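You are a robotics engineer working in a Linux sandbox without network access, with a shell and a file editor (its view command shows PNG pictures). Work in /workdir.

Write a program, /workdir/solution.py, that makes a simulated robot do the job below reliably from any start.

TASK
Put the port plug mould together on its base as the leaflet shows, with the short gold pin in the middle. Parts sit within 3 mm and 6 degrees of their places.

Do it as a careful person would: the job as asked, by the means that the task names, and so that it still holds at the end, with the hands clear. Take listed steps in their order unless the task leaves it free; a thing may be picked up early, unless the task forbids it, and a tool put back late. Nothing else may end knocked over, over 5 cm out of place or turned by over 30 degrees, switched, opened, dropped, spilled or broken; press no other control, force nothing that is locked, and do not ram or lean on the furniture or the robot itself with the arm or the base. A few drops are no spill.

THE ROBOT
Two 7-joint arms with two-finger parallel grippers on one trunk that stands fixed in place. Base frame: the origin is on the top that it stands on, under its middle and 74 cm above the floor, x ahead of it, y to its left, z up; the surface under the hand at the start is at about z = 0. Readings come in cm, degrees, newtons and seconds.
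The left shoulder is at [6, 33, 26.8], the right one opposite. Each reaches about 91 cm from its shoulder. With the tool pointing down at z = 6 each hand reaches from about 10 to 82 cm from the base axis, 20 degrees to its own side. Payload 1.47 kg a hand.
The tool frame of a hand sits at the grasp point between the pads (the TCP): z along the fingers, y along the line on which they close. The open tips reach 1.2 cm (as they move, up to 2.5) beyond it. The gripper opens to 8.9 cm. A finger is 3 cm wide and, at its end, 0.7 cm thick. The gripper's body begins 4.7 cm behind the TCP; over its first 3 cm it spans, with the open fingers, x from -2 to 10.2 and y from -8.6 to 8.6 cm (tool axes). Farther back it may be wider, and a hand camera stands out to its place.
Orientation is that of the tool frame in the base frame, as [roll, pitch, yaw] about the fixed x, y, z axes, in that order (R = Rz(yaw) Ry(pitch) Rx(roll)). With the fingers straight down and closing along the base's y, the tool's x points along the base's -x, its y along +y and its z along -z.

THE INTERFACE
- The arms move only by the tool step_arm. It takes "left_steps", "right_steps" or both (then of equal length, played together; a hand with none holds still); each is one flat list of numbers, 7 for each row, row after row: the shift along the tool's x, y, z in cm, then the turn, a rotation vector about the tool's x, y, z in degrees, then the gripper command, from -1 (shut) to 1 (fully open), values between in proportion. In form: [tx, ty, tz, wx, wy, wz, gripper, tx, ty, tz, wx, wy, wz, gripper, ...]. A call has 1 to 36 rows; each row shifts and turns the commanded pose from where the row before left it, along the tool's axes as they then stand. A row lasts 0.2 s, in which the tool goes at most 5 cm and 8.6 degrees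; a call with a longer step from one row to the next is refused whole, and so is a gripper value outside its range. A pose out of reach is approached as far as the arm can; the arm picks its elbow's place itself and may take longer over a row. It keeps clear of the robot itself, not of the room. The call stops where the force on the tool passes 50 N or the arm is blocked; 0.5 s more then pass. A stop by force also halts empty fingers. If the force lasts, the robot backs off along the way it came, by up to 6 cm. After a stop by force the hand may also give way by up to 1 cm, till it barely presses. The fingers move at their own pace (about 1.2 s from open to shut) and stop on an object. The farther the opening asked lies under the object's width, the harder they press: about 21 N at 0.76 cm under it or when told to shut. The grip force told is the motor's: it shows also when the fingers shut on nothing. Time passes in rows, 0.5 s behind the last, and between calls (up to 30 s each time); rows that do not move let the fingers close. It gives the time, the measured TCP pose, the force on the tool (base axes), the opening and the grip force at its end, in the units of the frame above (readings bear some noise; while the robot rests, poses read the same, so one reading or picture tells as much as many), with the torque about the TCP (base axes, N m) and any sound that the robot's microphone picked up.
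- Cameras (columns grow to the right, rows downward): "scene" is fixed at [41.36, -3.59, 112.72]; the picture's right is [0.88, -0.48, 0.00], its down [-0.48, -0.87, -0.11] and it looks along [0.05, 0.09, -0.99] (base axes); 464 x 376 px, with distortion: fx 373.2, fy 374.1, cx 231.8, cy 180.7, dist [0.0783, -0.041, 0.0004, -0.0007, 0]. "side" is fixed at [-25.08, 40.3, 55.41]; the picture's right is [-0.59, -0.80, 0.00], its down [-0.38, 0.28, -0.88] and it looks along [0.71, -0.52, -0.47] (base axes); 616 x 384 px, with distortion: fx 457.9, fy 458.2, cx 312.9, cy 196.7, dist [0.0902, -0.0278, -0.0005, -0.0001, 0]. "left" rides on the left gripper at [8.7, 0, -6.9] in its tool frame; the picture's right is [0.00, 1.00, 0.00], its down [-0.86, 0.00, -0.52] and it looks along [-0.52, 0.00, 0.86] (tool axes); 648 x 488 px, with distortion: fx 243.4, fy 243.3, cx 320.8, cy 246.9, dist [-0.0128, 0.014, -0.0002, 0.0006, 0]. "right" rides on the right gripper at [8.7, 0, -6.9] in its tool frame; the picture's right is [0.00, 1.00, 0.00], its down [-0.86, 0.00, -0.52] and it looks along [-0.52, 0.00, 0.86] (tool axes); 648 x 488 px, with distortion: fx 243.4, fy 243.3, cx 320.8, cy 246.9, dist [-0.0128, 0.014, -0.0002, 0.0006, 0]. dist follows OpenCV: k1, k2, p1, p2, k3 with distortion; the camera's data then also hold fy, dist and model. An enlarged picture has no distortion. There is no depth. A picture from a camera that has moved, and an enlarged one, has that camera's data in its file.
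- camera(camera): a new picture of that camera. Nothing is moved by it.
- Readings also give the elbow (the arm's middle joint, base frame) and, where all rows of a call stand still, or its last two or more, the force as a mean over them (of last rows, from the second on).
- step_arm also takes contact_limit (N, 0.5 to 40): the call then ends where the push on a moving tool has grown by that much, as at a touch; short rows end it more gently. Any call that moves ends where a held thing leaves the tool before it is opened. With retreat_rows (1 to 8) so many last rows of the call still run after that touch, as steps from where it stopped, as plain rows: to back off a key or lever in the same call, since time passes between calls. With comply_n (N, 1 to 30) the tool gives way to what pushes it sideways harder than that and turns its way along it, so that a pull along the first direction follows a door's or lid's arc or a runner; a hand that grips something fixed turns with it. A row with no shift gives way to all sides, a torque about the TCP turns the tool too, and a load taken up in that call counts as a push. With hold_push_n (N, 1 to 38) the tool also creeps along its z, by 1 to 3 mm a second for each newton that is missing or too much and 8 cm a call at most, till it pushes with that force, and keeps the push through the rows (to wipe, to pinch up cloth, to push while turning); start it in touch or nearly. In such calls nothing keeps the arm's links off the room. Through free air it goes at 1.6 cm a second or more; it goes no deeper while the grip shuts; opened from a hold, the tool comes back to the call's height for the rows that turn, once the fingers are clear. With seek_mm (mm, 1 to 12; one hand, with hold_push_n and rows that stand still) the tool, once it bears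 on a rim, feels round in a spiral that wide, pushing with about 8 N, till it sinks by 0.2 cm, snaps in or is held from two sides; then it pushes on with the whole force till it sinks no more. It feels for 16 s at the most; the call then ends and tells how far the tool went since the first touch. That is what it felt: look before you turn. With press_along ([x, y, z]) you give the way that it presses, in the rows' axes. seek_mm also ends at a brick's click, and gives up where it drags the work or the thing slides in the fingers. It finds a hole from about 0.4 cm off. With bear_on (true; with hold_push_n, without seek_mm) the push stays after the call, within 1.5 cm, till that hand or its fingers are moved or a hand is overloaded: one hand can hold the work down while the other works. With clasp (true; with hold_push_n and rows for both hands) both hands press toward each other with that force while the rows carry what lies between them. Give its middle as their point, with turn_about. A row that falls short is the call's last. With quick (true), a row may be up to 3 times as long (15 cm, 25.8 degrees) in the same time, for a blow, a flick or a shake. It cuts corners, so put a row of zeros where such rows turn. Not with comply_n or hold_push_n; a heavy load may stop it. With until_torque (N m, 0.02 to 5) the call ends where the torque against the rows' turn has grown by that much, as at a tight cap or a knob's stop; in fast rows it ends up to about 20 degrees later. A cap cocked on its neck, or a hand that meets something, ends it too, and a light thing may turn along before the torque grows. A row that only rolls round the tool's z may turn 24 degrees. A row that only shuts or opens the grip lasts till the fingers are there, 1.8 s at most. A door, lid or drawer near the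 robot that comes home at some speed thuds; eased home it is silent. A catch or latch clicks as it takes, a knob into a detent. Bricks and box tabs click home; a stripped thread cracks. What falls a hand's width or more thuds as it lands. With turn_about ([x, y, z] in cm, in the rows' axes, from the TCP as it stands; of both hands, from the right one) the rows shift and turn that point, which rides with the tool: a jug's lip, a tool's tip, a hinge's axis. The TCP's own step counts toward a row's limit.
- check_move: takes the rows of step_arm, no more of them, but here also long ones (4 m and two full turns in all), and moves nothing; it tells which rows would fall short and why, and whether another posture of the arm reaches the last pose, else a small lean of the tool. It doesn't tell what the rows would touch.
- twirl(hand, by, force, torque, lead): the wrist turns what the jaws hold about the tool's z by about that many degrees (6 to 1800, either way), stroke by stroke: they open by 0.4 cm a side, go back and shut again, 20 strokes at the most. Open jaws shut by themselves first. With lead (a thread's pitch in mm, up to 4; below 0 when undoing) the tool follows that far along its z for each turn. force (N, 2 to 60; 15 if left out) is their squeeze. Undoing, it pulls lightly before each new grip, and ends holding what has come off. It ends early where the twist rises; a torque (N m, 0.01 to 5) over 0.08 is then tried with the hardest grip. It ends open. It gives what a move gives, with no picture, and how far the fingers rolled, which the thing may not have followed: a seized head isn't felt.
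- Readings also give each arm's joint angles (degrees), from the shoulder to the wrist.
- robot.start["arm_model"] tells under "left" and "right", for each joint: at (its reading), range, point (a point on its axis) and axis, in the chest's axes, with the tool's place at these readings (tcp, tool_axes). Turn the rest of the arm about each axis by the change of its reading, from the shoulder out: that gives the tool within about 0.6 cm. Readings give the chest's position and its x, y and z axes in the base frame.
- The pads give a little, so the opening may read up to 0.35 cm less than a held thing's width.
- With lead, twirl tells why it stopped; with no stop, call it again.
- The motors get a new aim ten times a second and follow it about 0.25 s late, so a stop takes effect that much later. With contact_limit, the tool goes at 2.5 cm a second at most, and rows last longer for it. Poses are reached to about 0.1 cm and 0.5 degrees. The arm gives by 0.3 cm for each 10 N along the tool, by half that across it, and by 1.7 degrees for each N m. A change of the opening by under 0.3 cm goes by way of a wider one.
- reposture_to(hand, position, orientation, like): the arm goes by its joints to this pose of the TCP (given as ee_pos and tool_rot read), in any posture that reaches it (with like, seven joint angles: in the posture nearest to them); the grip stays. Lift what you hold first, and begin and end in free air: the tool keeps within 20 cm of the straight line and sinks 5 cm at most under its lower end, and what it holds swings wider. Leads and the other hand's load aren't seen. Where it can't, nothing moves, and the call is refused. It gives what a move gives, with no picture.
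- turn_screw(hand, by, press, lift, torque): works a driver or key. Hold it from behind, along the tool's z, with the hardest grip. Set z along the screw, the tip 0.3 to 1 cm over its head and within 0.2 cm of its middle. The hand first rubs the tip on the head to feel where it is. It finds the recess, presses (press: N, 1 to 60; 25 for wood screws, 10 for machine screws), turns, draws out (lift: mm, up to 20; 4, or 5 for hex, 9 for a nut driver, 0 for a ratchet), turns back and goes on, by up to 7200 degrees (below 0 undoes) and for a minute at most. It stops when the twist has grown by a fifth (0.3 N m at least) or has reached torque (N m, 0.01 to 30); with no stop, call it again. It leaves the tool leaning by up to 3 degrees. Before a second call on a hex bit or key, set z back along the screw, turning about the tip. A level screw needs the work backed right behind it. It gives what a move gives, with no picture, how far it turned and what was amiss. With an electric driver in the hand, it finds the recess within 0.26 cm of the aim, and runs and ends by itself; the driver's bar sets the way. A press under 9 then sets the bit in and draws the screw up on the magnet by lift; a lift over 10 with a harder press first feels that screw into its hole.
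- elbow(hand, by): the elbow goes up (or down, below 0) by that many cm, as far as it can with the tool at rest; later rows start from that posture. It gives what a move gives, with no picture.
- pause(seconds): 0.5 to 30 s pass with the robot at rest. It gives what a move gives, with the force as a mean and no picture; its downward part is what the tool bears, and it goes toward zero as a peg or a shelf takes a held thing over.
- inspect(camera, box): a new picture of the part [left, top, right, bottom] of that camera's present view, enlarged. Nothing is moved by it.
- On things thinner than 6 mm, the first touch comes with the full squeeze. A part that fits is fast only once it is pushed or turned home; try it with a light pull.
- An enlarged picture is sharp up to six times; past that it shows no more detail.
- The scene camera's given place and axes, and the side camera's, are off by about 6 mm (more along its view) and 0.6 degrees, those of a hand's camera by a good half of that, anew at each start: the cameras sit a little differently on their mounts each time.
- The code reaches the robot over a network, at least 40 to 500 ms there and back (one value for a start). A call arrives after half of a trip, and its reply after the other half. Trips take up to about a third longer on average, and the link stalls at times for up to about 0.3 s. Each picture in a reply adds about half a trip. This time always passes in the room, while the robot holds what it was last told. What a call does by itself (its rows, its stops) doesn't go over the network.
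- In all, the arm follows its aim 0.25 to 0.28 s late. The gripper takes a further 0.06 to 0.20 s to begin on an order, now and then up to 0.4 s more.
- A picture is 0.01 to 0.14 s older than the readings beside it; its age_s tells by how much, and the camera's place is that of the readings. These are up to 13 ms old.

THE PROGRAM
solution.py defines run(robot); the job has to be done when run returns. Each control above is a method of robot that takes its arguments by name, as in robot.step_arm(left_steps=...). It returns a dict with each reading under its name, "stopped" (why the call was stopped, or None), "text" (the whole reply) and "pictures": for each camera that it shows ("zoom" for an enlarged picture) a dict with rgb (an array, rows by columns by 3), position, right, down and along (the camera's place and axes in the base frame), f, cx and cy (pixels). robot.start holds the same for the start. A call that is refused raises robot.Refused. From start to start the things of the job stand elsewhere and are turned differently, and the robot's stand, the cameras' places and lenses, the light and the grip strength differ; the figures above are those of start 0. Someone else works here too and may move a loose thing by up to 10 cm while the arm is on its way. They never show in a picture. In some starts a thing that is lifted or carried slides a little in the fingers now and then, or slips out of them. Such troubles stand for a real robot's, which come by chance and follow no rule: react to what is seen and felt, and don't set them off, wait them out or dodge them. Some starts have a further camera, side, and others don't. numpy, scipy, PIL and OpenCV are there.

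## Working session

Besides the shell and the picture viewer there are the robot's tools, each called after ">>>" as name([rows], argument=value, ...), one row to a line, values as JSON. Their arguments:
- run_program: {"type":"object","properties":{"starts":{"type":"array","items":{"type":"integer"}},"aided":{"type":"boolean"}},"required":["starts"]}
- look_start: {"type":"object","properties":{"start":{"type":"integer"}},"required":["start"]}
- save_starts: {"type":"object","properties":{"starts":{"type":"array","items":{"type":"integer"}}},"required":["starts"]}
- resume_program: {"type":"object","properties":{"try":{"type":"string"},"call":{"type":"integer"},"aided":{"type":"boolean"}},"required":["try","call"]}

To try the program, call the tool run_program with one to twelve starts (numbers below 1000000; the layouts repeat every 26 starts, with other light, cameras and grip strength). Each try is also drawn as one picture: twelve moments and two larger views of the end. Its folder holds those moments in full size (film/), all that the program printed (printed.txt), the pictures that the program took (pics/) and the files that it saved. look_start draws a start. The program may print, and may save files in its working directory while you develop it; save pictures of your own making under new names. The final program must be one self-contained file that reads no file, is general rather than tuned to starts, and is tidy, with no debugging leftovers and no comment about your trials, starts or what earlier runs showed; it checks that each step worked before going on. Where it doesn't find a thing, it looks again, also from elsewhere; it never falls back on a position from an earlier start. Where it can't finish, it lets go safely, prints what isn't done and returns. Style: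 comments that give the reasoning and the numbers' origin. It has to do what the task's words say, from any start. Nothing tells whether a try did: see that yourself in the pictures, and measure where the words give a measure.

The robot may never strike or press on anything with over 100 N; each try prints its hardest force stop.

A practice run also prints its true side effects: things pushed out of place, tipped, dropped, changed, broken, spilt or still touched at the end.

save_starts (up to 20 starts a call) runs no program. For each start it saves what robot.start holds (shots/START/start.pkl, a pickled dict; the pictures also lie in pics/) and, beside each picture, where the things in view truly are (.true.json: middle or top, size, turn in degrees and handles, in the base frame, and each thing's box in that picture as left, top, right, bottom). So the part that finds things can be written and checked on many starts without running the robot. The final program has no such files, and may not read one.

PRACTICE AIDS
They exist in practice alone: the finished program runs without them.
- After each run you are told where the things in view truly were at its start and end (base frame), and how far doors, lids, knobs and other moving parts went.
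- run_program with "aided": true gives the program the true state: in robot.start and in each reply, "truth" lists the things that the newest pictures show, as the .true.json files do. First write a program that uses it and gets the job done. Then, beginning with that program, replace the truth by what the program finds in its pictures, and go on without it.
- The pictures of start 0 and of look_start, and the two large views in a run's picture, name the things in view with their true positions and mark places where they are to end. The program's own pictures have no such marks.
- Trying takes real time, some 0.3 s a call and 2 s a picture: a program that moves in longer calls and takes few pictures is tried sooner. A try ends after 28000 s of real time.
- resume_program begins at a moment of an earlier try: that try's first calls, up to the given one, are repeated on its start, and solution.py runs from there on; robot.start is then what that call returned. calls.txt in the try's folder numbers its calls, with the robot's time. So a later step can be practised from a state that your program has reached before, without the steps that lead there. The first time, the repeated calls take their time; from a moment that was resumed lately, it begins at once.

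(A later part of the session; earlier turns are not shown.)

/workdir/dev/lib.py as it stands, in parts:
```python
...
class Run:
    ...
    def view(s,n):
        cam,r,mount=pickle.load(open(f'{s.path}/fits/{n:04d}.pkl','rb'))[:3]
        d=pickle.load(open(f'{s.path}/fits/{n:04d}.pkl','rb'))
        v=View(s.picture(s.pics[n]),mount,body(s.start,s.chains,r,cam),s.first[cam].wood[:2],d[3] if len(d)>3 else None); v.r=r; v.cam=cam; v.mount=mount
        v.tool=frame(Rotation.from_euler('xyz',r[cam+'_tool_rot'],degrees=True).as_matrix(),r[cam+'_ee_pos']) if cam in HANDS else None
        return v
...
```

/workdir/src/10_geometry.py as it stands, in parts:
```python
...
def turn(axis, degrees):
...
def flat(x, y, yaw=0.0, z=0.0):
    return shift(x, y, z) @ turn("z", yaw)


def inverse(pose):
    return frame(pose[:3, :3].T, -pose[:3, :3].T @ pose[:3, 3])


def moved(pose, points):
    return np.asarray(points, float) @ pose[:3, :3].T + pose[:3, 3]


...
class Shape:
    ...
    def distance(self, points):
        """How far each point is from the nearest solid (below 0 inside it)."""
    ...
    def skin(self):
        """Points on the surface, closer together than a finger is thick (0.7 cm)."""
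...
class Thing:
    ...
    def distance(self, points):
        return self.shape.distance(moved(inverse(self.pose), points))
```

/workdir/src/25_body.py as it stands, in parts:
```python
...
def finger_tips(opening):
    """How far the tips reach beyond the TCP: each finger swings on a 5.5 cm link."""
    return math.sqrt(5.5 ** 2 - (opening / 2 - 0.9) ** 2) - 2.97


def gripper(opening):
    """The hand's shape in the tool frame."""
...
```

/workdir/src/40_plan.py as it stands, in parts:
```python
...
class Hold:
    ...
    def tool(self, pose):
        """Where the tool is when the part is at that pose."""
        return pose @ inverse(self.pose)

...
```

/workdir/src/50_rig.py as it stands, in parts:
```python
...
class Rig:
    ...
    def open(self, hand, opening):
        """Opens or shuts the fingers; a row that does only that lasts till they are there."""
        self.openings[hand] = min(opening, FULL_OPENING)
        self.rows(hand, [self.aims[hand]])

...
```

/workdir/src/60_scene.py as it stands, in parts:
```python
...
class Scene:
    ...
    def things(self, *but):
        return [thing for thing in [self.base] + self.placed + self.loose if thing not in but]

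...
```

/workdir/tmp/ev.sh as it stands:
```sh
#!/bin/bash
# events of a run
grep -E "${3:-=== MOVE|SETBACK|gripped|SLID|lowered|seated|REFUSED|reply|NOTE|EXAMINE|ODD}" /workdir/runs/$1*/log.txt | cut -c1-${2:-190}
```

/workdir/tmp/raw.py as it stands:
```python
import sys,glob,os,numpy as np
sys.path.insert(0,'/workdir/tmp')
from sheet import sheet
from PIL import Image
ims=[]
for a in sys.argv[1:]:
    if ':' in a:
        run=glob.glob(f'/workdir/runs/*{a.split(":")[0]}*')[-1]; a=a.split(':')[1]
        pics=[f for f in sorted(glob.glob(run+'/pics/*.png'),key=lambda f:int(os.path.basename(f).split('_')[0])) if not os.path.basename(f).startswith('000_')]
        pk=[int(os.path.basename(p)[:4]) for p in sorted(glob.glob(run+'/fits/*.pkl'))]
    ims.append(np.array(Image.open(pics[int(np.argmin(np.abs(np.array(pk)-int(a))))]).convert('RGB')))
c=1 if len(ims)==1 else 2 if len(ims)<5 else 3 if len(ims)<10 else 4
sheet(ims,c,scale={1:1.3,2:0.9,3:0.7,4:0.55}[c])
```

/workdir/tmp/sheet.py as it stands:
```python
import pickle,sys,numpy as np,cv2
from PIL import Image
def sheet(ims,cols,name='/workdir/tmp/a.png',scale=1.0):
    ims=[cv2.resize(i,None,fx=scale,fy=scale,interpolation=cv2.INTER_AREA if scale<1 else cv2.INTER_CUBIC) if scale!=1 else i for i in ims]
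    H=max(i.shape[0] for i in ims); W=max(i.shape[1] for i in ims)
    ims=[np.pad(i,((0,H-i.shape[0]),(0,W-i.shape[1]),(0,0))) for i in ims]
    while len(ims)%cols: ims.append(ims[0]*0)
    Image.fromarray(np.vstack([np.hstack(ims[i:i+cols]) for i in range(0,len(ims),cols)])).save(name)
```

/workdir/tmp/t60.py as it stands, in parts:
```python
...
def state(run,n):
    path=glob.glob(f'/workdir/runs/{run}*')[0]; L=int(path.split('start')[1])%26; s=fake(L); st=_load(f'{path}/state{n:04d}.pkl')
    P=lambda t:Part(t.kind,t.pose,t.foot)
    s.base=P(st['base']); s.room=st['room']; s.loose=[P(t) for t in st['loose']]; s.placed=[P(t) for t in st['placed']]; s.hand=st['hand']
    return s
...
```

>>> run_program(starts=[1014,1015,1016,1017,1018,1019,1020,1021,1022,1023,1025,1026], aided=true)

```text
start 1014: the program ran to its end; ended at 1230 s after 806 calls; force stops 0; side effects: none; picture: runs/023_start1014/film.png
truly, at the start (base frame, cm): ejector plate middle [85.1, -6.8, 0.6], turned 89.0 degrees; retainer plate middle [62.7, 23.4, 0.5], turned 152.0 degrees; core plate middle [67.3, -15.5, 0.9], turned 177.0 degrees; cavity plate middle [71.9, 5.9, 1.1], turned -174.0 degrees; cover plate middle [69.2, -3.9, 0.6], turned 166.0 degrees; sprue puller middle [27.3, -12.4, 5.4], turned 175.0 degrees; spacer block middle [25.4, -28.8, 2.3], turned -53.0 degrees; ejector pin middle [31.8, -12.8, 6.0], turned 175.0 degrees; return spring middle [41.2, -11.8, 1.2], turned -92.0 degrees; core insert middle [14.2, 4.9, 1.0], turned 92.0 degrees; spacer block middle [51.0, -12.2, 2.3], turned -47.0 degrees; ejector pin middle [22.8, -11.9, 6.0], turned 175.0 degrees; return spring middle [32.4, 3.0, 1.2], turned 7.0 degrees; core insert middle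 [26.8, 5.9, 1.0], turned -73.0 degrees; sprue bush middle [31.4, 8.1, 2.3], turned -138.0 degrees; locating ring middle [41.2, 15.7, 0.6], turned -108.0 degrees
truly, at the end (base frame, cm): ejector plate middle [49.5, 0.6, 2.2], turned 0.0 degrees; retainer plate middle [49.5, 0.5, 3.3], turned -180.0 degrees; core plate middle [49.5, 0.5, 7.1], turned -180.0 degrees; cavity plate middle [49.5, 0.5, 9.1], turned -180.0 degrees; cover plate middle [49.6, 0.5, 10.8], turned 180.0 degrees; sprue puller middle [49.6, 0.5, 5.2], turned -135.0 degrees; spacer block middle [43.4, 0.5, 3.9], turned -180.0 degrees; ejector pin middle [51.5, 0.5, 5.8], turned -164.0 degrees; return spring middle [53.2, 0.5, 5.0], turned -52.0 degrees; core insert middle [47.6, 0.5, 8.2], turned 47.0 degrees; spacer block middle [55.8, 0.6, 3.9], turned 0.0 degrees; ejector pin middle [47.6, 0.5, 5.8], turned -150.0 degrees; return spring middle [45.9, 0.5, 5.0], turned 52.0 degrees; core insert middle [51.5, 0.6, 8.2], turned -103.0 degrees; sprue bush middle [49.6, 0.5, 10.3], turned 101.0 degrees; locating ring middle [49.6, 0.5, 12.0], turned -123.0 degrees
DROP spring mould
setback spring let go on purpose
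DROP sprue bush lift
setback sprue bush let go on purpose
The mould is put together.

start 1015: the program ran to its end; ended at 1415 s after 950 calls; force stops 0; side effects: none; picture: runs/023_start1015/film.png
truly, at the start (base frame, cm): ejector plate middle [3.1, -15.6, 0.6], turned -77.0 degrees; retainer plate middle [4.0, 13.5, 0.5], turned -16.0 degrees; core plate middle [25.0, 16.1, 0.9], turned 2.0 degrees; cavity plate middle [17.8, -12.1, 1.1], turned 132.0 degrees; cover plate middle [16.9, 3.3, 0.6], turned -11.0 degrees; sprue puller middle [66.8, 13.0, 5.4], turned -3.0 degrees; spacer block middle [64.3, 27.8, 2.3], turned -154.0 degrees; ejector pin middle [62.3, 13.2, 6.0], turned -3.0 degrees; return spring middle [71.8, -0.5, 1.2], turned 176.0 degrees; core insert middle [40.1, 10.3, 1.0], turned 38.0 degrees; spacer block middle [74.2, -12.6, 2.3], turned -179.0 degrees; ejector pin middle [71.3, 12.8, 6.0], turned -3.0 degrees; return spring middle [52.7, -6.1, 1.2], turned -15.0 degrees; core insert middle [39.3, -14.9, 1.0], turned 143.0 degrees; sprue bush middle [47.0, 16.5, 2.3], turned -84.0 degrees; locating ring middle [58.8, -12.7, 0.6], turned -28.0 degrees
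truly, at the end (base frame, cm): ejector plate middle [40.5, -0.5, 2.2], turned 180.0 degrees; retainer plate middle [40.5, -0.5, 3.3], turned 180.0 degrees; core plate middle [40.4, -0.5, 7.1], turned 0.0 degrees; cavity plate middle [40.5, -0.6, 9.1], turned -180.0 degrees; cover plate middle [40.5, -0.5, 10.8], turned 0.0 degrees; sprue puller middle [40.5, -0.6, 5.2], turned 14.0 degrees; spacer block middle [46.8, -0.6, 3.9], turned -180.0 degrees; ejector pin middle [38.5, -0.5, 5.8], turned -30.0 degrees; return spring middle [44.1, -0.5, 5.0], turned -179.0 degrees; core insert middle [42.4, -0.6, 8.2], turned 39.0 degrees; spacer block middle [34.3, -0.5, 3.9], turned 180.0 degrees; ejector pin middle [42.5, -0.6, 5.8], turned -123.0 degrees; return spring middle [36.8, -0.5, 5.0], turned 15.0 degrees; core insert middle [38.4, -0.5, 8.2], turned 159.0 degrees; sprue bush middle [40.6, -0.6, 10.3], turned -95.0 degrees; locating ring middle [40.6, -0.6, 12.0], turned -29.0 degrees
DROP ejector pin lift
setback ejector pin let go on purpose
DROP retainer plate lift
setback retainer plate let go on purpose
setback spring the spring is not where it was
DROP spacer block lift
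setback spacer block let go on purpose
DROP sprue bush mould
setback sprue bush let go on purpose
Stopped: out of real time. Not fitted: locating ring.

start 1016: the program ran to its end; ended at 1460 s after 1070 calls; force stops 0; side effects: none; picture: runs/023_start1016/film.png
truly, at the start (base frame, cm): ejector plate middle [15.1, 3.7, 0.6], turned -86.0 degrees; retainer plate middle [10.1, -10.5, 0.5], turned -107.0 degrees; core plate middle [37.5, 13.9, 0.9], turned 22.0 degrees; cavity plate middle [45.0, -15.6, 1.1], turned -162.0 degrees; cover plate middle [27.7, 2.4, 0.6], turned 7.0 degrees; sprue puller middle [70.5, 14.4, 5.4], turned 10.0 degrees; spacer block middle [51.2, 15.9, 2.3], turned 154.0 degrees; ejector pin middle [66.1, 13.6, 6.0], turned 10.0 degrees; return spring middle [83.2, -8.6, 1.2], turned 155.0 degrees; core insert middle [69.0, 5.9, 1.0], turned -159.0 degrees; spacer block middle [64.3, -1.4, 2.3], turned -98.0 degrees; ejector pin middle [74.9, 15.2, 6.0], turned 10.0 degrees; return spring middle [56.4, -12.5, 1.2], turned -46.0 degrees; core insert middle [63.0, 6.2, 1.0], turned 128.0 degrees; sprue bush middle [73.2, -6.3, 2.3], turned 162.0 degrees; locating ring middle [62.8, -8.8, 0.6], turned -161.0 degrees
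truly, at the end (base frame, cm): ejector plate middle [50.5, -0.5, 2.2], turned 180.0 degrees; retainer plate middle [50.5, -0.5, 3.3], turned 0.0 degrees; core plate middle [50.5, -0.5, 7.1], turned 0.0 degrees; cavity plate middle [50.6, -0.5, 9.1], turned -180.0 degrees; cover plate middle [50.4, -0.5, 10.8], turned 0.0 degrees; sprue puller middle [50.5, -0.5, 5.2], turned 30.0 degrees; spacer block middle [44.4, -0.5, 3.9], turned -180.0 degrees; ejector pin middle [48.5, -0.5, 5.8], turned -15.0 degrees; return spring middle [54.2, -0.5, 5.0], turned 109.0 degrees; core insert middle [52.5, -0.6, 8.2], turned -174.0 degrees; spacer block middle [56.7, -0.6, 3.9], turned 0.0 degrees; ejector pin middle [52.5, -0.5, 5.8], turned 15.0 degrees; return spring middle [46.9, -0.5, 5.0], turned -44.0 degrees; core insert middle [48.6, -0.5, 8.2], turned 117.0 degrees; sprue bush middle [31.3, -7.7, 2.3], turned 132.0 degrees; locating ring middle [62.8, -8.8, 0.6], turned -161.0 degrees
DROP ejector plate lift
setback ejector plate let go on purpose
setback retainer plate stopped in row 10 (left hand): the held thing left the tool; the commanded pose is now the measured 
setback spacer block stopped in row 5 (left hand): the force on the tool changed by as much as was asked; the commanded p
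setback spacer block stopped in row 5 (left hand): the force on the tool changed by as much as was asked; the commanded p
setback spacer block stopped in row 5 (left hand): the force on the tool changed by as much as was asked; the commanded p
setback spacer block stopped in row 5 (left hand): the force on the tool changed by as much as was asked; the commanded p
setback spacer block stopped in row 5 (left hand): the force on the tool changed by as much as was asked; the commanded p
DROP core insert way
setback core insert let go on purpose
Stopped: out of real time. Not fitted: sprue bush, locating ring.

start 1017: the program ran to its end; ended at 1401 s after 823 calls; force stops 0; side effects: none; picture: runs/023_start1017/film.png
truly, at the start (base frame, cm): ejector plate middle [62.8, 15.2, 0.6], turned 21.0 degrees; retainer plate middle [63.5, -15.7, 0.5], turned -169.0 degrees; core plate middle [81.6, -17.2, 0.9], turned 175.0 degrees; cavity plate middle [88.8, 11.1, 1.1], turned 64.0 degrees; cover plate middle [70.8, 4.2, 0.6], turned 172.0 degrees; sprue puller middle [25.0, -14.8, 5.4], turned -167.0 degrees; spacer block middle [41.1, -13.2, 2.3], turned -111.0 degrees; ejector pin middle [29.4, -13.8, 6.0], turned -167.0 degrees; return spring middle [35.9, 1.1, 1.2], turned -103.0 degrees; core insert middle [38.3, 10.7, 1.0], turned 64.0 degrees; spacer block middle [20.4, 3.9, 2.3], turned 105.0 degrees; ejector pin middle [20.6, -15.8, 6.0], turned -167.0 degrees; return spring middle [4.0, 9.9, 1.2], turned -143.0 degrees; core insert middle [54.0, 12.2, 1.0], turned -64.0 degrees; sprue bush middle [38.8, -7.5, 2.3], turned -14.0 degrees; locating ring middle [16.1, -7.1, 0.6], turned 0.0 degrees
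truly, at the end (base frame, cm): ejector plate middle [49.5, 0.5, 2.2], turned 1.0 degrees; retainer plate middle [49.5, 0.5, 3.3], turned -180.0 degrees; core plate middle [49.5, 0.5, 7.1], turned -180.0 degrees; cavity plate middle [49.5, 0.6, 9.1], turned -180.0 degrees; cover plate middle [49.6, 0.6, 10.8], turned -180.0 degrees; sprue puller middle [49.5, 0.5, 5.2], turned -135.0 degrees; spacer block middle [55.8, 0.5, 3.9], turned -180.0 degrees; ejector pin middle [51.5, 0.5, 5.8], turned -135.0 degrees; return spring middle [53.2, 0.5, 5.0], turned 108.0 degrees; core insert middle [51.5, 0.5, 8.2], turned 78.0 degrees; spacer block middle [43.4, 0.6, 3.9], turned 0.0 degrees; ejector pin middle [47.5, 0.5, 5.8], turned -135.0 degrees; return spring middle [45.8, 0.6, 5.0], turned 157.0 degrees; core insert middle [47.5, 0.5, 8.2], turned -64.0 degrees; sprue bush middle [49.6, 0.5, 10.3], turned 2.0 degrees; locating ring middle [49.6, 0.5, 12.0], turned 30.0 degrees
DROP retainer plate lift
setback retainer plate let go on purpose
DROP spacer block lift
setback spacer block let go on purpose
setback core plate stopped in row 8 (right hand): the held thing left the tool; the commanded pose is now the measured 
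setback cavity plate the cavity plate has turned up in a new place
DROP locating ring lift
setback locating ring let go on purpose
The mould is put together.

start 1018: the program ran to its end; ended at 1303 s after 957 calls; force stops 0; side effects: none; picture: runs/023_start1018/film.png
truly, at the start (base frame, cm): ejector plate middle [0.1, 21.0, 0.6], turned -84.0 degrees; retainer plate middle [10.4, 13.4, 0.5], turned -82.0 degrees; core plate middle [24.4, 11.1, 0.9], turned -172.0 degrees; cavity plate middle [4.9, -16.0, 1.1], turned -72.0 degrees; cover plate middle [16.7, 0.1, 0.6], turned -173.0 degrees; sprue puller middle [56.3, 13.7, 5.4], turned -19.0 degrees; spacer block middle [35.6, -13.8, 2.3], turned 151.0 degrees; ejector pin middle [52.0, 15.2, 6.0], turned -19.0 degrees; return spring middle [48.1, -12.0, 1.2], turned -129.0 degrees; core insert middle [42.7, -15.3, 1.0], turned 88.0 degrees; spacer block middle [74.2, 26.5, 2.3], turned 161.0 degrees; ejector pin middle [60.5, 12.3, 6.0], turned -19.0 degrees; return spring middle [75.9, -4.9, 1.2], turned -155.0 degrees; core insert middle [60.2, -21.1, 1.0], turned -106.0 degrees; sprue bush middle [48.1, -19.8, 2.3], turned 149.0 degrees; locating ring middle [86.5, 9.6, 0.6], turned 137.0 degrees
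truly, at the end (base frame, cm): ejector plate middle [40.6, -0.5, 2.2], turned 0.0 degrees; retainer plate middle [40.5, -0.5, 3.3], turned -180.0 degrees; core plate middle [40.4, -0.5, 7.1], turned -180.0 degrees; cavity plate middle [40.4, -0.6, 9.1], turned 180.0 degrees; cover plate middle [16.6, 0.3, 0.6], turned -170.0 degrees; sprue puller middle [40.5, -0.5, 5.2], turned -45.0 degrees; spacer block middle [34.2, -0.5, 3.9], turned 180.0 degrees; ejector pin middle [38.5, -0.5, 5.8], turned -45.0 degrees; return spring middle [36.9, -0.5, 5.0], turned -112.0 degrees; core insert middle [38.4, -0.5, 8.2], turned 103.0 degrees; spacer block middle [46.7, -0.5, 3.9], turned 180.0 degrees; ejector pin middle [42.5, -0.5, 5.8], turned -45.0 degrees; return spring middle [44.3, -0.4, 5.0], turned -170.0 degrees; core insert middle [42.5, -0.4, 8.2], turned -120.0 degrees; sprue bush middle [48.1, -19.8, 2.3], turned 149.0 degrees; locating ring middle [86.5, 9.6, 0.6], turned 137.0 degrees
DROP cavity plate way
setback cavity plate let go on purpose
Stopped: out of real time. Not fitted: cavity plate, cover plate, sprue bush, locating ring.

start 1019: the program ran to its end; ended at 1342 s after 1079 calls; force stops 0; side effects: none; picture: runs/023_start1019/film.png
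truly, at the start (base frame, cm): ejector plate middle [69.2, 5.3, 0.6], turned 161.0 degrees; retainer plate middle [66.0, -6.0, 0.5], turned 96.0 degrees; core plate middle [68.7, -16.4, 0.9], turned -177.0 degrees; cavity plate middle [68.8, 25.2, 1.1], turned -74.0 degrees; cover plate middle [49.5, 18.9, 0.6], turned -161.0 degrees; sprue puller middle [34.2, -12.8, 5.4], turned 163.0 degrees; spacer block middle [31.1, 0.5, 2.3], turned 91.0 degrees; ejector pin middle [38.6, -14.0, 6.0], turned 163.0 degrees; return spring middle [15.2, -11.0, 1.2], turned -161.0 degrees; core insert middle [50.0, 7.5, 1.0], turned 157.0 degrees; spacer block middle [46.2, -9.5, 2.3], turned -160.0 degrees; ejector pin middle [29.9, -11.5, 6.0], turned 163.0 degrees; return spring middle [4.4, -6.7, 1.2], turned 56.0 degrees; core insert middle [45.6, -18.0, 1.0], turned -56.0 degrees; sprue bush middle [7.8, -18.8, 2.3], turned -68.0 degrees; locating ring middle [11.4, 13.9, 0.6], turned 75.0 degrees
truly, at the end (base frame, cm): ejector plate middle [49.5, 0.5, 2.2], turned 180.0 degrees; retainer plate middle [49.5, 0.5, 3.3], turned 0.0 degrees; core plate middle [49.5, 0.5, 7.1], turned -180.0 degrees; cavity plate middle [49.5, 0.5, 9.1], turned 0.0 degrees; cover plate middle [49.5, 0.4, 10.8], turned -180.0 degrees; sprue puller middle [49.6, 0.5, 5.2], turned -180.0 degrees; spacer block middle [55.8, 0.4, 3.9], turned -180.0 degrees; ejector pin middle [51.6, 0.4, 5.8], turned 180.0 degrees; return spring middle [53.2, 0.5, 5.0], turned -61.0 degrees; core insert middle [47.5, 0.4, 8.2], turned 106.0 degrees; spacer block middle [43.4, 0.5, 3.9], turned -180.0 degrees; ejector pin middle [47.6, 0.5, 5.8], turned 34.0 degrees; return spring middle [45.9, 0.5, 5.0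], turned 115.0 degrees; core insert middle [51.5, 0.5, 8.2], turned -138.0 degrees; sprue bush middle [7.8, -18.8, 2.3], turned -68.0 degrees; locating ring middle [11.4, 13.9, 0.6], turned 75.0 degrees
DROP ejector plate lift
setback ejector plate let go on purpose
DROP ejector pin way
setback ejector pin let go on purpose
DROP retainer plate lift
setback retainer plate let go on purpose
setback spring the sprue bush has turned up in a new place
DROP core insert mould
setback core insert let go on purpose
DROP core insert lift
setback core insert let go on purpose
setback core insert stopped in row 5 (left hand): the held thing left the tool; the commanded pose is now the measured o
DROP cavity plate mould
setback cavity plate let go on purpose
Stopped: out of real time. Not fitted: sprue bush, locating ring.

start 1020: the program ran to its end; ended at 1263 s after 870 calls; force stops 0; side effects: none; picture: runs/023_start1020/film.png
truly, at the start (base frame, cm): ejector plate middle [87.1, 6.3, 0.6], turned -142.0 degrees; retainer plate middle [85.5, -17.8, 0.5], turned 113.0 degrees; core plate middle [72.7, -0.3, 0.9], turned 119.0 degrees; cavity plate middle [53.8, -12.9, 1.1], turned 92.0 degrees; cover plate middle [51.4, 16.3, 0.6], turned -125.0 degrees; sprue puller middle [30.0, -1.8, 5.4], turned 161.0 degrees; spacer block middle [34.4, -13.9, 2.3], turned 77.0 degrees; ejector pin middle [34.3, -3.3, 6.0], turned 161.0 degrees; return spring middle [40.2, -11.7, 1.2], turned 83.0 degrees; core insert middle [9.3, -12.4, 1.0], turned -67.0 degrees; spacer block middle [12.5, 14.1, 2.3], turned 131.0 degrees; ejector pin middle [25.8, -0.3, 6.0], turned 161.0 degrees; return spring middle [15.9, 1.2, 1.2], turned -104.0 degrees;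 core insert middle [46.0, -7.4, 1.0], turned -67.0 degrees; sprue bush middle [14.2, -25.6, 2.3], turned 160.0 degrees; locating ring middle [34.0, 11.2, 0.6], turned 32.0 degrees
truly, at the end (base frame, cm): ejector plate middle [49.5, 0.5, 2.2], turned -180.0 degrees; retainer plate middle [85.5, -17.8, 0.5], turned 113.0 degrees; core plate middle [72.7, -0.3, 0.9], turned 119.0 degrees; cavity plate middle [53.8, -12.9, 1.1], turned 92.0 degrees; cover plate middle [51.4, 16.3, 0.6], turned -125.0 degrees; sprue puller middle [49.6, 0.6, 5.2], turned 149.0 degrees; spacer block middle [34.4, -13.9, 2.3], turned 77.0 degrees; ejector pin middle [43.9, -6.0, 0.6], turned -93.0 degrees; return spring middle [40.2, -11.7, 1.2], turned 83.0 degrees; core insert middle [9.3, -12.4, 1.0], turned -67.0 degrees; spacer block middle [12.5, 14.1, 2.3], turned 131.0 degrees; ejector pin middle [51.6, 0.5, 5.8], turned -87.0 degrees; return spring middle [15.9, 1.2, 1.2], turned -104.0 degrees; core insert middle [46.0, -7.5, 1.0], turned -67.0 degrees; sprue bush middle [14.2, -25.6, 2.3], turned 160.0 degrees; locating ring middle [34.0, 11.2, 0.6], turned 32.0 degrees
DROP ejector pin way
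setback ejector pin let go on purpose
DROP ejector pin lift
setback ejector pin let go on purpose
setback ejector pin stopped in row 7 (right hand): the held thing left the tool; the commanded pose is now the measured 
setback ejector pin the sprue bush has turned up in a new place
setback ejector pin stopped in row 6 (left hand): the held thing left the tool; the commanded pose is now the measured o
setback ejector pin no way to take up the ejector pin
setback ejector pin no way to take up the ejector pin
setback ejector pin no way to take up the ejector pin
setback ejector pin no way to take up the ejector pin
setback ejector pin no way to take up the ejector pin
setback ejector pin no way to take up the ejector pin
setback ejector pin no way to take up the ejector pin
setback ejector pin no way to take up the ejector pin
Stopped: no way to take up the ejector pin. Not fitted: ejector pin, retainer plate, spring, spring, spacer block, spacer block, core plate, core insert, core insert, cavity plate, cover plate, sprue bush, locating ring.

start 1021: the program ran to its end; ended at 571 s after 418 calls; force stops 0; side effects: md retainer is still touched; picture: runs/023_start1021/film.png
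truly, at the start (base frame, cm): ejector plate middle [12.8, -14.0, 0.6], turned 63.0 degrees; retainer plate middle [14.0, 3.5, 0.5], turned 114.0 degrees; core plate middle [28.4, 13.4, 0.9], turned 158.0 degrees; cavity plate middle [29.2, -20.3, 1.1], turned 57.0 degrees; cover plate middle [28.6, 1.7, 0.6], turned 6.0 degrees; sprue puller middle [73.5, 9.9, 5.4], turned -35.0 degrees; spacer block middle [54.0, -11.9, 2.3], turned 142.0 degrees; ejector pin middle [69.8, 12.4, 6.0], turned -35.0 degrees; return spring middle [71.4, -11.0, 1.2], turned -38.0 degrees; core insert middle [67.9, -1.4, 1.0], turned 92.0 degrees; spacer block middle [46.4, 16.1, 2.3], turned 135.0 degrees; ejector pin middle [77.2, 7.3, 6.0], turned -35.0 degrees; return spring middle [84.8, -2.4, 1.2], turned -28.0 degrees; core insert middle [76.6, -11.0, 1.0], turned 125.0 degrees; sprue bush middle [56.3, 6.1, 2.3], turned -160.0 degrees; locating ring middle [60.5, -25.2, 0.6], turned -65.0 degrees
truly, at the end (base frame, cm): ejector plate middle [50.5, -0.6, 2.2], turned 0.0 degrees; retainer plate middle [44.3, 22.7, 57.1], turned -14.0 degrees; core plate middle [28.4, 13.4, 0.9], turned 158.0 degrees; cavity plate middle [29.2, -20.3, 1.1], turned 57.0 degrees; cover plate middle [28.6, 1.7, 0.6], turned 6.0 degrees; sprue puller middle [50.5, -0.5, 5.2], turned -1.0 degrees; spacer block middle [54.0, -11.9, 2.3], turned 142.0 degrees; ejector pin middle [48.6, -0.6, 5.8], turned -124.0 degrees; return spring middle [71.4, -11.0, 1.2], turned -38.0 degrees; core insert middle [67.9, -1.4, 1.0], turned 92.0 degrees; spacer block middle [46.4, 16.1, 2.3], turned 135.0 degrees; ejector pin middle [52.6, -0.6, 5.8], turned -15.0 degrees; return spring middle [84.8, -2.4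, 1.2], turned -28.0 degrees; core insert middle [76.6, -11.0, 1.0], turned 125.0 degrees; sprue bush middle [56.3, 6.1, 2.3], turned -160.0 degrees; locating ring middle [60.5, -25.2, 0.6], turned -65.0 degrees
setback ejector plate stopped in row 10 (left hand): the held thing left the tool; the commanded pose is now the measured 
DROP gold pin mould
setback gold pin let go on purpose
DROP ejector pin lift
setback ejector pin let go on purpose
setback retainer plate it found no way there; nothing moved
setback retainer plate no place to set the retainer plate down
setback retainer plate no place to set the retainer plate down
setback retainer plate no place to set the retainer plate down
setback retainer plate no place to set the retainer plate down
setback retainer plate no place to set the retainer plate down
setback retainer plate no place to set the retainer plate down
setback retainer plate no place to set the retainer plate down
setback retainer plate no place to set the retainer plate down
Stopped: no place to set the retainer plate down. Not fitted: retainer plate, spring, spring, spacer block, spacer block, core plate, core insert, core insert, cavity plate, cover plate, sprue bush, locating ring.

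start 1022: the program ran to its end; ended at 1261 s after 915 calls; force stops 0; side effects: none; picture: runs/023_start1022/film.png
truly, at the start (base frame, cm): ejector plate middle [18.7, -15.3, 0.6], turned -119.0 degrees; retainer plate middle [4.5, 18.5, 0.5], turned -114.0 degrees; core plate middle [27.1, 13.1, 0.9], turned -27.0 degrees; cavity plate middle [30.4, -23.9, 1.1], turned 105.0 degrees; cover plate middle [20.9, 0.9, 0.6], turned 1.0 degrees; sprue puller middle [63.2, -0.9, 5.4], turned 33.0 degrees; spacer block middle [77.8, -13.4, 2.3], turned -146.0 degrees; ejector pin middle [59.4, -3.4, 6.0], turned 33.0 degrees; return spring middle [82.2, 7.0, 1.2], turned -177.0 degrees; core insert middle [40.1, 9.5, 1.0], turned 2.0 degrees; spacer block middle [47.0, -13.5, 2.3], turned -85.0 degrees; ejector pin middle [66.9, 1.5, 6.0], turned 33.0 degrees; return spring middle [57.3, 15.6, 1.2], turned 26.0 degrees; core insert middle [56.9, -18.4, 1.0], turned -67.0 degrees; sprue bush middle [61.4, 10.9, 2.3], turned 152.0 degrees; locating ring middle [83.4, 13.1, 0.6], turned 97.0 degrees
truly, at the end (base frame, cm): ejector plate middle [40.5, -0.5, 2.2], turned 0.0 degrees; retainer plate middle [40.5, -0.5, 3.3], turned 180.0 degrees; core plate middle [40.4, -0.5, 7.1], turned 0.0 degrees; cavity plate middle [40.4, -0.5, 9.1], turned 0.0 degrees; cover plate middle [40.5, -0.6, 10.8], turned 0.0 degrees; sprue puller middle [40.5, -0.5, 5.2], turned 45.0 degrees; spacer block middle [46.7, -0.5, 3.9], turned 180.0 degrees; ejector pin middle [38.5, -0.5, 5.8], turned 45.0 degrees; return spring middle [44.2, -0.5, 5.0], turned 47.0 degrees; core insert middle [38.5, -0.4, 8.2], turned 2.0 degrees; spacer block middle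 [34.3, -0.5, 3.9], turned 0.0 degrees; ejector pin middle [42.5, -0.5, 5.8], turned 60.0 degrees; return spring middle [36.9, -0.5, 5.0], turned 37.0 degrees; core insert middle [42.5, -0.5, 8.2], turned -37.0 degrees; sprue bush middle [61.4, 10.9, 2.3], turned 152.0 degrees; locating ring middle [83.4, 13.1, 0.6], turned 97.0 degrees
DROP ejector plate mould
setback ejector plate let go on purpose
setback retainer plate the retainer plate is not where it was
setback spring the spring has swung, so the hand's way must be checked again
DROP spacer block way
setback spacer block let go on purpose
DROP cavity plate way
setback cavity plate let go on purpose
Stopped: out of real time. Not fitted: sprue bush, locating ring.

start 1023: the program ran to its end; ended at 1565 s after 961 calls; force stops 0; side effects: none; picture: runs/023_start1023/film.png
truly, at the start (base frame, cm): ejector plate middle [79.7, 0.7, 0.6], turned 121.0 degrees; retainer plate middle [69.0, -13.2, 0.5], turned 90.0 degrees; core plate middle [38.9, -12.4, 0.9], turned -166.0 degrees; cavity plate middle [47.9, 14.2, 1.1], turned 11.0 degrees; cover plate middle [60.1, 1.4, 0.6], turned 17.0 degrees; sprue puller middle [21.2, -12.1, 5.4], turned 178.0 degrees; spacer block middle [18.3, 28.3, 2.3], turned 134.0 degrees; ejector pin middle [25.7, -12.3, 6.0], turned 178.0 degrees; core insert middle [4.6, 13.1, 1.0], turned -53.0 degrees; spacer block middle [12.5, -19.7, 2.3], turned -42.0 degrees; ejector pin middle [16.7, -12.0, 6.0], turned 178.0 degrees; return spring middle [3.3, -6.8, 1.2], turned 22.0 degrees; core insert middle [22.2, -4.9, 1.0], turned -111.0 degrees; sprue bush middle [18.4, 0.6, 2.3], turned 46.0 degrees; locating ring middle [3.8, -20.8, 0.6],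 turned -2.0 degrees; leaflet middle [50.1, -32.8, 13.3], turned 177.0 degrees
truly, at the end (base frame, cm): ejector plate middle [39.5, 0.5, 2.2], turned -180.0 degrees; retainer plate middle [39.5, 0.5, 3.3], turned 0.0 degrees; core plate middle [39.5, 0.5, 7.1], turned -180.0 degrees; cavity plate middle [39.5, 0.5, 9.1], turned 0.0 degrees; cover plate middle [53.1, 19.9, 0.6], turned 20.0 degrees; sprue puller middle [39.5, 0.5, 5.2], turned -148.0 degrees; spacer block middle [45.7, 0.5, 3.9], turned -180.0 degrees; ejector pin middle [41.5, 0.5, 5.8], turned -165.0 degrees; core insert middle [37.5, 0.5, 8.2], turned 7.0 degrees; spacer block middle [33.4, 0.5, 3.9], turned -180.0 degrees; ejector pin middle [37.5, 0.5, 5.8], turned -150.0 degrees; return spring middle [43.1, 0.5, 5.0], turned -121.0 degrees; core insert middle [41.5, 0.4, 8.2], turned -66.0 degrees; sprue bush middle [18.4, 0.6, 2.3], turned 46.0 degrees; locating ring middle [3.8, -20.8, 0.6], turned -2.0 degrees
setback ejector plate stopped in row 7 (left hand): the held thing left the tool; the commanded pose is now the measured o
DROP spring lift
setback spring let go on purpose
DROP spring way
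setback spring let go on purpose
DROP core plate lift
setback core plate let go on purpose
setback cavity plate stopped in row 8 (left hand): the held thing left the tool; the commanded pose is now the measured o
Stopped: out of real time. Not fitted: cover plate, sprue bush, locating ring.

start 1025: the program ran to its end; ended at 1441 s after 1084 calls; force stops 0; side effects: none; picture: runs/023_start1025/film.png
truly, at the start (base frame, cm): ejector plate middle [81.0, 0.9, 0.6], turned 76.0 degrees; retainer plate middle [79.0, 20.0, 0.5], turned 152.0 degrees; core plate middle [41.7, -12.2, 0.9], turned 121.0 degrees; cavity plate middle [57.6, 17.3, 1.1], turned -9.0 degrees; cover plate middle [62.2, -6.2, 0.6], turned 117.0 degrees; sprue puller middle [20.8, -13.0, 5.4], turned -175.0 degrees; spacer block middle [8.6, 17.1, 2.3], turned -1.0 degrees; ejector pin middle [25.3, -12.6, 6.0], turned -175.0 degrees; return spring middle [14.8, -4.1, 1.2], turned -141.0 degrees; core insert middle [31.3, -16.5, 1.0], turned 140.0 degrees; spacer block middle [33.6, 11.9, 2.3], turned -147.0 degrees; ejector pin middle [16.3, -13.3, 6.0], turned -175.0 degrees; return spring middle [40.8, 16.9, 1.2], turned 19.0 degrees; core insert middle [26.2, 16.1, 1.0], turned 105.0 degrees; sprue bush middle [16.1, -19.4, 2.3], turned 14.0 degrees; locating ring middle [23.0, -2.0, 0.6], turned 73.0 degrees
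truly, at the end (base frame, cm): ejector plate middle [39.5, 0.6, 2.2], turned -180.0 degrees; retainer plate middle [39.5, 0.5, 3.3], turned -180.0 degrees; core plate middle [39.5, 0.5, 7.1], turned 0.0 degrees; cavity plate middle [52.9, 22.0, 1.1], turned 40.0 degrees; cover plate middle [62.2, -6.2, 0.6], turned 117.0 degrees; spacer block middle [33.4, 0.6, 3.9], turned -180.0 degrees; ejector pin middle [37.5, 0.5, 5.8], turned 12.0 degrees; core insert middle [37.5, 0.5, 8.2], turned -105.0 degrees; spacer block middle [45.7, 0.5, 3.9], turned -180.0 degrees; ejector pin middle [41.5, 0.6, 5.8], turned -150.0 degrees; return spring middle [35.9, 0.5, 5.0], turned 89.0 degrees; core insert middle [41.5, 0.5, 8.2], turned 90.0 degrees; sprue bush middle [16.1, -19.4, 2.3], turned 14.0 degrees; locating ring middle [23.0, -2.0, 0.6], turned 73.0 degrees
DROP ejector pin lift
setback ejector pin let go on purpose
DROP ejector pin lift
setback ejector pin let go on purpose
setback ejector pin the ejector pin is not where it was
DROP spring lift
setback spring let go on purpose
DROP spacer block mould
setback spacer block let go on purpose
DROP core insert lift
setback core insert let go on purpose
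Stopped: out of real time. Not fitted: cavity plate, cover plate, sprue bush, locating ring.

start 1026: the program ran to its end; ended at 806 s after 422 calls; force stops 0; side effects: none; picture: runs/023_start1026/film.png
truly, at the start (base frame, cm): ejector plate middle [79.8, 24.3, 0.6], turned 47.0 degrees; retainer plate middle [88.0, -20.2, 0.5], turned -46.0 degrees; core plate middle [64.1, -15.6, 0.9], turned 169.0 degrees; cavity plate middle [56.5, 20.0, 1.1], turned -19.0 degrees; cover plate middle [71.3, 2.3, 0.6], turned -89.0 degrees; sprue puller middle [27.3, -8.6, 5.4], turned 172.0 degrees; spacer block middle [29.2, 13.1, 2.3], turned -111.0 degrees; ejector pin middle [31.7, -9.3, 6.0], turned 172.0 degrees; return spring middle [32.7, -34.0, 1.2], turned -149.0 degrees; core insert middle [29.1, 1.6, 1.0], turned 26.0 degrees; spacer block middle [4.9, 13.1, 2.3], turned 155.0 degrees; ejector pin middle [22.8, -8.0, 6.0], turned 172.0 degrees; return spring middle [22.9, 1.7, 1.2], turned -74.0 degrees; core insert middle [42.7, -17.3, 1.0], turned -28.0 degrees; sprue bush middle [27.9, -18.4, 2.3], turned -55.0 degrees; locating ring middle [50.4, -14.9, 0.6], turned -29.0 degrees
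truly, at the end (base frame, cm): ejector plate middle [49.5, 0.5, 2.2], turned 180.0 degrees; retainer plate middle [96.7, -16.2, 0.5], turned -44.0 degrees; core plate middle [64.1, -15.6, 0.9], turned 169.0 degrees; cavity plate middle [56.5, 20.0, 1.1], turned -19.0 degrees; cover plate middle [71.3, 2.3, 0.6], turned -89.0 degrees; sprue puller middle [49.6, 0.5, 5.2], turned 169.0 degrees; spacer block middle [29.2, 13.1, 2.3], turned -111.0 degrees; ejector pin middle [51.6, 0.5, 5.8], turned -167.0 degrees; return spring middle [32.7, -34.0, 1.2], turned -149.0 degrees; core insert middle [29.1, 1.6, 1.0], turned 26.0 degrees; spacer block middle [4.9, 13.1, 2.3], turned 155.0 degrees; ejector pin middle [47.6, 0.4, 5.8], turned -151.0 degrees; return spring middle [22.9, 1.7, 1.2], turned -74.0 degrees; core insert middle [42.7, -17.3, 1.0], turned -28.0 degrees; sprue bush middle [27.9, -18.4, 2.3], turned -55.0 degrees; locating ring middle [50.4, -14.9, 0.6], turned -29.0 degrees
DROP ejector plate lift
setback ejector plate let go on purpose
DROP gold pin lift
setback gold pin let go on purpose
setback retainer plate the retainer plate is not where it was
setback retainer plate no way to take up the retainer plate
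setback retainer plate no way to take up the retainer plate
setback retainer plate no way to take up the retainer plate
setback retainer plate no way to take up the retainer plate
setback retainer plate no way to take up the retainer plate
setback retainer plate no way to take up the retainer plate
setback retainer plate no way to take up the retainer plate
setback retainer plate no way to take up the retainer plate
Stopped: no way to take up the retainer plate. Not fitted: retainer plate, spring, spring, spacer block, spacer block, core plate, core insert, core insert, cavity plate, cover plate, sprue bush, locating ring.
```

```bash
cd /workdir; for s in 1014 1015 1016 1017 1018 1019 1020 1021 1022 1023 1025 1026; do tail -1 runs/023_start$s/log.txt | cut -c1-22; done; tmp/ev.sh 023_start1021 230 "=== MOVE|SETBACK|REFUSED|swing" | sed -n '/MOVE retainer/,$p' | head -30
```

```text
[806 t1230 c121] swing
[950 t1415 c211] swing
[1070 t1460 c184] swin
[823 t1401 c128] swing
[957 t1303 c285] swing
[1079 t1342 c197] swin
[870 t1263 c351] swing
[418 t571 c111] swing 
[915 t1261 c258] swing
[961 t1565 c205] swing
[1084 t1442 c200] swin
[422 t806 c216] swing 
[381 t504 c107] === MOVE retainer plate left (13.99,3.66,0.01 yaw114.0 lean0.0) rest 0 tool (14.16,3.27,2.86 yaw114.0 lean45.0) ('put', '(20.48,-12.37,0.00 yaw100.0 lean0.0)')
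[383 t522 c107] swing l x1 (48.93,20.87,35.59 yaw-25.9 lean13.5) off [-0.02  0.03  0.06] q [ 34 -15 -12 115 -13  70   0] dq [-2  0  2  0  1  0  0] F [0.5, 0.6, 0.1] w 7.08 
[385 t526 c107] swing l x2 (7.66,-10.98,33.19 yaw167.3 lean41.5) off [-0.08 -0.02  0.09] q [ 13  42  86  88  -3 101 -94] dq [ 0 -1  0  0  0  0  0] F [0.2, 0.1, 1.0] w 7.1 
[386 t528 c107] swing l x1 (14.15,3.27,17.41 yaw113.8 lean45.2) off [-0.01 -0.    0.05] q [   1   61   90  113  -30  111 -131] dq [ 0 -1  0  0  1  0 -1] F [-0.4, -0.7, 0.5] w 7.1 
[401 t548 c109] swing l x1 (5.83,-7.81,22.09 yaw138.0 lean20.0) off [-0.03 -0.02  0.06] q [  12   45   95  110  -30   92 -106] dq [ 0 -1  0  0  0  0  0] F [-0.6, 0.2, -1.2] w 5.61 
[402 t550 c109] swing l x1 (63.60,-3.29,24.36 yaw-168.6 lean19.9) off [-0.03  0.03 -0.01] q [   8   46   34   57   -5   77 -134] dq [0 0 0 0 0 0 0] F [0.6, -0.5, -1.0] w 5.61 
[403 t550 c109] REFUSED reposture_to it found no way there; nothing moved [ 59.  -4.  -1. 155. -50. -21.  32.]
[406 t554 c109] REFUSED reposture_to it found no way there; nothing moved [ 59.  -4.  -1. 155. -50. -21.  32.]
[406 t554 c109] swing l x3 (42.24,-16.08,19.00 yaw-111.8 lean36.0) off [-0.01  0.05  0.  ] q [ 41  13  11 122 -36  11 -23] dq [-17  17  12 -32  14  32 -55] F [-0.2, -0.3, -1.5] w 5.61 it found no way there; nothing moved
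[406 t554 c109] swing l x4 (42.24,-16.08,19.00 yaw-111.8 lean36.0) off [-0.01  0.05  0.  ] q [ 41  13  11 122 -36  11 -23] dq [-17  17  12 -32  14  32 -55] F [-0.2, -0.3, -1.5] w 5.61 it found no way there; nothing moved
[406 t554 c109] SETBACK it found no way there; nothing moved
[407 t555 c110] SETBACK no place to set the retainer plate down
[408 t556 c110] SETBACK no place to set the retainer plate down
[409 t558 c110] SETBACK no place to set the retainer plate down
[410 t559 c110] SETBACK no place to set the retainer plate down
[411 t560 c111] SETBACK no place to set the retainer plate down
[412 t562 c111] SETBACK no place to set the retainer plate down
[413 t563 c111] SETBACK no place to set the retainer plate down
[414 t564 c111] SETBACK no place to set the retainer plate down
[418 t571 c111] swing l x2 (45.31,22.45,59.07 yaw-14.9 lean9.8) off [ 0.03 -0.03 -0.04] q [ 20   0  -5  55   0 115   0] dq [ 4  0 -5  0  0  0  0] F [0.5, -0.1, -1.5] w 5.61 
```

```bash
cd /workdir; export OMP_NUM_THREADS=1; tmp/ev.sh 023_start1026 200 "=== MOVE|SETBACK|REFUSED|NOTE" | sed -n '/MOVE retainer/,$p' | head -8; echo; tmp/ev.sh 023_start1016 250 "=== MOVE|SETBACK|REFUSED|NOTE|rows.*stopped" | sed -n '/MOVE spacer/,/MOVE core plate/p' | cut -c1-240| head -50
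```

```text
[397 t630 c89] === MOVE retainer plate right (87.98,-20.19,-0.02 yaw134.1 lean0.0) rest 0 tool (87.38,-20.01,3.89 yaw-15.9 lean45.0) drag
[406 t656 c90] SETBACK the retainer plate is not where it was
[408 t661 c90] NOTE SEARCH retainer plate {'retainer plate': array([ 88.  , -20.25,   0.55])}
[412 t665 c92] NOTE FOUND [('(96.72,-13.32,-0.00 yaw46.0 lean0.0)', array([ 96.72, -13.32,   0.5 ]), 0, 0, 0.0)]
[412 t665 c92] NOTE TRUTH retainer plate [96.7, -16.2, 0.5] tilt 0 yaw -44.0 [0.0, 1.0]
[412 t665 c107] SETBACK no way to take up the retainer plate
[413 t683 c123] SETBACK no way to take up the retainer plate
[414 t701 c140] SETBACK no way to take up the retainer plate

[495 t611 c93] === MOVE spacer block right (51.26,15.90,-0.01 yaw154.7 lean0.0) rest 0 tool (51.26,15.90,5.39 yaw-25.3 lean0.0) seat
[530 t664 c97] === MOVE spacer block left (64.33,-1.46,-0.04 yaw82.0 lean0.0) rest 0 tool (64.36,-1.24,5.40 yaw82.0 lean15.0) seat
[540 t683 c98] rows l n5 {'contact_limit': 4} (64.40,-1.23,6.18 yaw82.4 lean15.1) off [0.03 0.01 0.84] [-0.05  0.4   0.15] F [0.6, 0.2, 0.9] w 6.53 q [27 48  0 75 18 53 98] stopped in row 5 (left hand): the force on the tool changed by as m
[540 t683 c98] SETBACK stopped in row 5 (left hand): the force on the tool changed by as much as was asked; the commanded pose now lies on the row's line, as far along as the tool got
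[543 t688 c98] NOTE SEARCH spacer block {'spacer block': array([64.34, -1.47,  2.24])}
[560 t713 c104] NOTE FOUND [('(64.34,-1.40,-0.00 yaw-97.9 lean0.0)', array([64.34, -1.4 ,  2.3 ]), 0, 0, 0.0)]
[560 t713 c104] NOTE TRUTH spacer block [44.4, -0.5, 3.9] tilt 0 yaw -180.0 [1.6, 6.2]
[560 t713 c104] NOTE TRUTH spacer block [64.3, -1.4, 2.3] tilt 0 yaw -98.0 [0.0, 4.6]
[560 t713 c106] === MOVE spacer block left (64.34,-1.40,-0.00 yaw-97.9 lean0.0) rest 0 tool (64.38,-1.17,5.40 yaw82.1 lean15.0) seat
[570 t737 c107] rows l n5 {'contact_limit': 4} (64.33,-1.22,6.29 yaw82.0 lean15.1) off [-0.04  0.03  0.95] [-0.06  0.3  -0.26] F [0.2, 0.8, 1.0] w 6.52 q [27 48 -1 76 19 53 97] stopped in row 5 (left hand): the force on the tool changed by 
[570 t737 c107] SETBACK stopped in row 5 (left hand): the force on the tool changed by as much as was asked; the commanded pose now lies on the row's line, as far along as the tool got
[573 t742 c107] NOTE SEARCH spacer block {'spacer block': array([64.34, -1.47,  2.24])}
[590 t768 c113] NOTE FOUND [('(64.34,-1.36,-0.04 yaw82.2 lean0.4)', array([64.34, -1.38,  2.26]), 0, 0, 0.0)]
[590 t768 c113] NOTE TRUTH spacer block [44.4, -0.5, 3.9] tilt 0 yaw -180.0 [1.6, 6.2]
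[590 t768 c113] NOTE TRUTH spacer block [64.3, -1.4, 2.3] tilt 0 yaw -98.0 [0.0, 4.6]
[590 t768 c115] === MOVE spacer block left (64.34,-1.36,-0.04 yaw82.2 lean0.4) rest 0 tool (64.38,-1.17,5.42 yaw82.3 lean14.7) seat
[600 t792 c116] rows l n5 {'contact_limit': 4} (64.39,-1.29,6.14 yaw82.4 lean14.6) off [ 0.02 -0.05  0.8 ] [0.12 0.39 0.19] F [1.9, -0.4, 0.5] w 6.49 q [27 49 -1 75 18 54 98] stopped in row 5 (left hand): the force on the tool changed by as
[600 t792 c116] SETBACK stopped in row 5 (left hand): the force on the tool changed by as much as was asked; the commanded pose now lies on the row's line, as far along as the tool got
[603 t797 c116] NOTE SEARCH spacer block {'spacer block': array([64.33, -1.44,  2.24])}
[620 t823 c122] NOTE FOUND [('(64.37,-1.37,-0.07 yaw-97.7 lean0.5)', array([64.36, -1.4 ,  2.23]), 0, 1, 0.0)]
[620 t823 c122] NOTE TRUTH spacer block [44.4, -0.5, 3.9] tilt 0 yaw -180.0 [1.6, 6.2]
[620 t823 c122] NOTE TRUTH spacer block [64.3, -1.4, 2.3] tilt 0 yaw -98.0 [0.0, 4.6]
[620 t823 c123] === MOVE spacer block left (64.37,-1.37,-0.07 yaw-97.7 lean0.5) rest 0 tool (64.39,-1.20,5.41 yaw82.3 lean14.5) seat
[630 t846 c124] rows l n5 {'contact_limit': 4} (64.48,-1.23,6.13 yaw82.0 lean14.3) off [0.13 0.01 0.78] [ 0.19  0.25 -0.26] F [0.7, 0.3, 0.3] w 6.54 q [26 49  1 75 16 53 99] stopped in row 5 (left hand): the force on the tool changed by as 
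[630 t846 c124] SETBACK stopped in row 5 (left hand): the force on the tool changed by as much as was asked; the commanded pose now lies on the row's line, as far along as the tool got
[633 t851 c124] NOTE SEARCH spacer block {'spacer block': array([64.32, -1.43,  2.25])}
[650 t875 c130] NOTE FOUND [('(64.36,-1.39,-0.05 yaw-97.8 lean0.3)', array([64.36, -1.4 ,  2.25]), 0, 0, 0.0)]
[650 t875 c130] NOTE TRUTH spacer block [44.4, -0.5, 3.9] tilt 0 yaw -180.0 [1.6, 6.2]
[650 t875 c130] NOTE TRUTH spacer block [64.3, -1.4, 2.3] tilt 0 yaw -98.0 [0.0, 4.6]
[650 t875 c132] === MOVE spacer block left (64.36,-1.39,-0.05 yaw-97.8 lean0.3) rest 0 tool (64.40,-1.19,5.41 yaw82.3 lean14.7) seat
[660 t899 c133] rows l n5 {'contact_limit': 4} (64.50,-1.19,6.04 yaw82.1 lean14.7) off [0.16 0.02 0.7 ] [ 0.08  0.31 -0.1 ] F [1.1, 0.2, 0.9] w 6.54 q [27 49 -1 75 18 54 98] stopped in row 5 (left hand): the force on the tool changed by as 
[660 t899 c133] SETBACK stopped in row 5 (left hand): the force on the tool changed by as much as was asked; the commanded pose now lies on the row's line, as far along as the tool got
[663 t904 c133] NOTE SEARCH spacer block {'spacer block': array([64.31, -1.42,  2.24])}
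[680 t929 c138] NOTE FOUND [('(64.35,-1.40,-0.08 yaw-98.1 lean0.3)', array([64.34, -1.4 ,  2.22]), 0, 0, 0.0)]
[680 t929 c138] NOTE TRUTH spacer block [44.4, -0.5, 3.9] tilt 0 yaw -180.0 [1.6, 6.2]
[680 t929 c138] NOTE TRUTH spacer block [64.3, -1.4, 2.3] tilt 0 yaw -98.0 [0.0, 4.6]
[680 t929 c139] === MOVE spacer block left (64.35,-1.40,-0.08 yaw-98.1 lean0.3) rest 0 tool (64.38,-1.02,5.25 yaw-98.3 lean29.9) seat
[717 t988 c142] === MOVE core plate left (37.40,13.88,0.04 yaw21.6 lean0.0) rest 0 tool (37.39,13.88,2.49 yaw21.6 lean0.0) seat
```

```bash
cd /workdir; export OMP_NUM_THREADS=1; cat > tmp/t61.py <<'E'
exec(open('/workdir/tmp/t60.py').read().split("if __name__")[0])
s=state('023_start1016',560); R=Run('023_start1016')
import re
calls=open(R.path+'/calls.txt').read().splitlines(); print(calls[539][:300])
for T in (flat(64.40,-1.23,82.4,6.18)@turn('z',0),):
    pass
v=R.view(538) if 538 in R.pics else R.view(max(n for n in R.pics if n<540)); T=v.tool.copy(); print(T); T[:3,3]=(64.40,-1.23,6.18)
G=gripper(6.53)
for t in s.things():
    P=moved(t.pose,t.shape.skin()); L=moved(inverse(T),P); d=G.distance(L); i=d.argmin()
    if d[i]<2: print(t.kind.name,round(d[i],2),P[i],L[i],'tip',finger_tips(6.53))
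print(max(n for n in R.pics if n<540))
E
python3 tmp/t61.py; python3 tmp/raw.py 023_start1016:535 539; ls runs/023_start1016/film | head -20
```

```text
540 684.4 s pause
[[ 0.138  0.99  -0.037 64.32 ]
 [ 0.956 -0.143 -0.258 -1.25 ]
 [-0.261 -0.    -0.965  8.12 ]
 [ 0.     0.     0.     1.   ]]
base 0.31 [57.198  1.202 10.488] [ 0.21  -7.475 -4.518] tip 1.9955588809317324
spacer block 0.43 [61.751  0.277  4.6  ] [ 1.487 -2.837  1.235] tip 1.9955588809317324
539
00_0s.png
01_53s.png
02_96s.png
03_137s.png
04_218s.png
05_347s.png
06_535s.png
07_701s.png
08_864s.png
09_1013s.png
10_1248s.png
11_1460s.png
```

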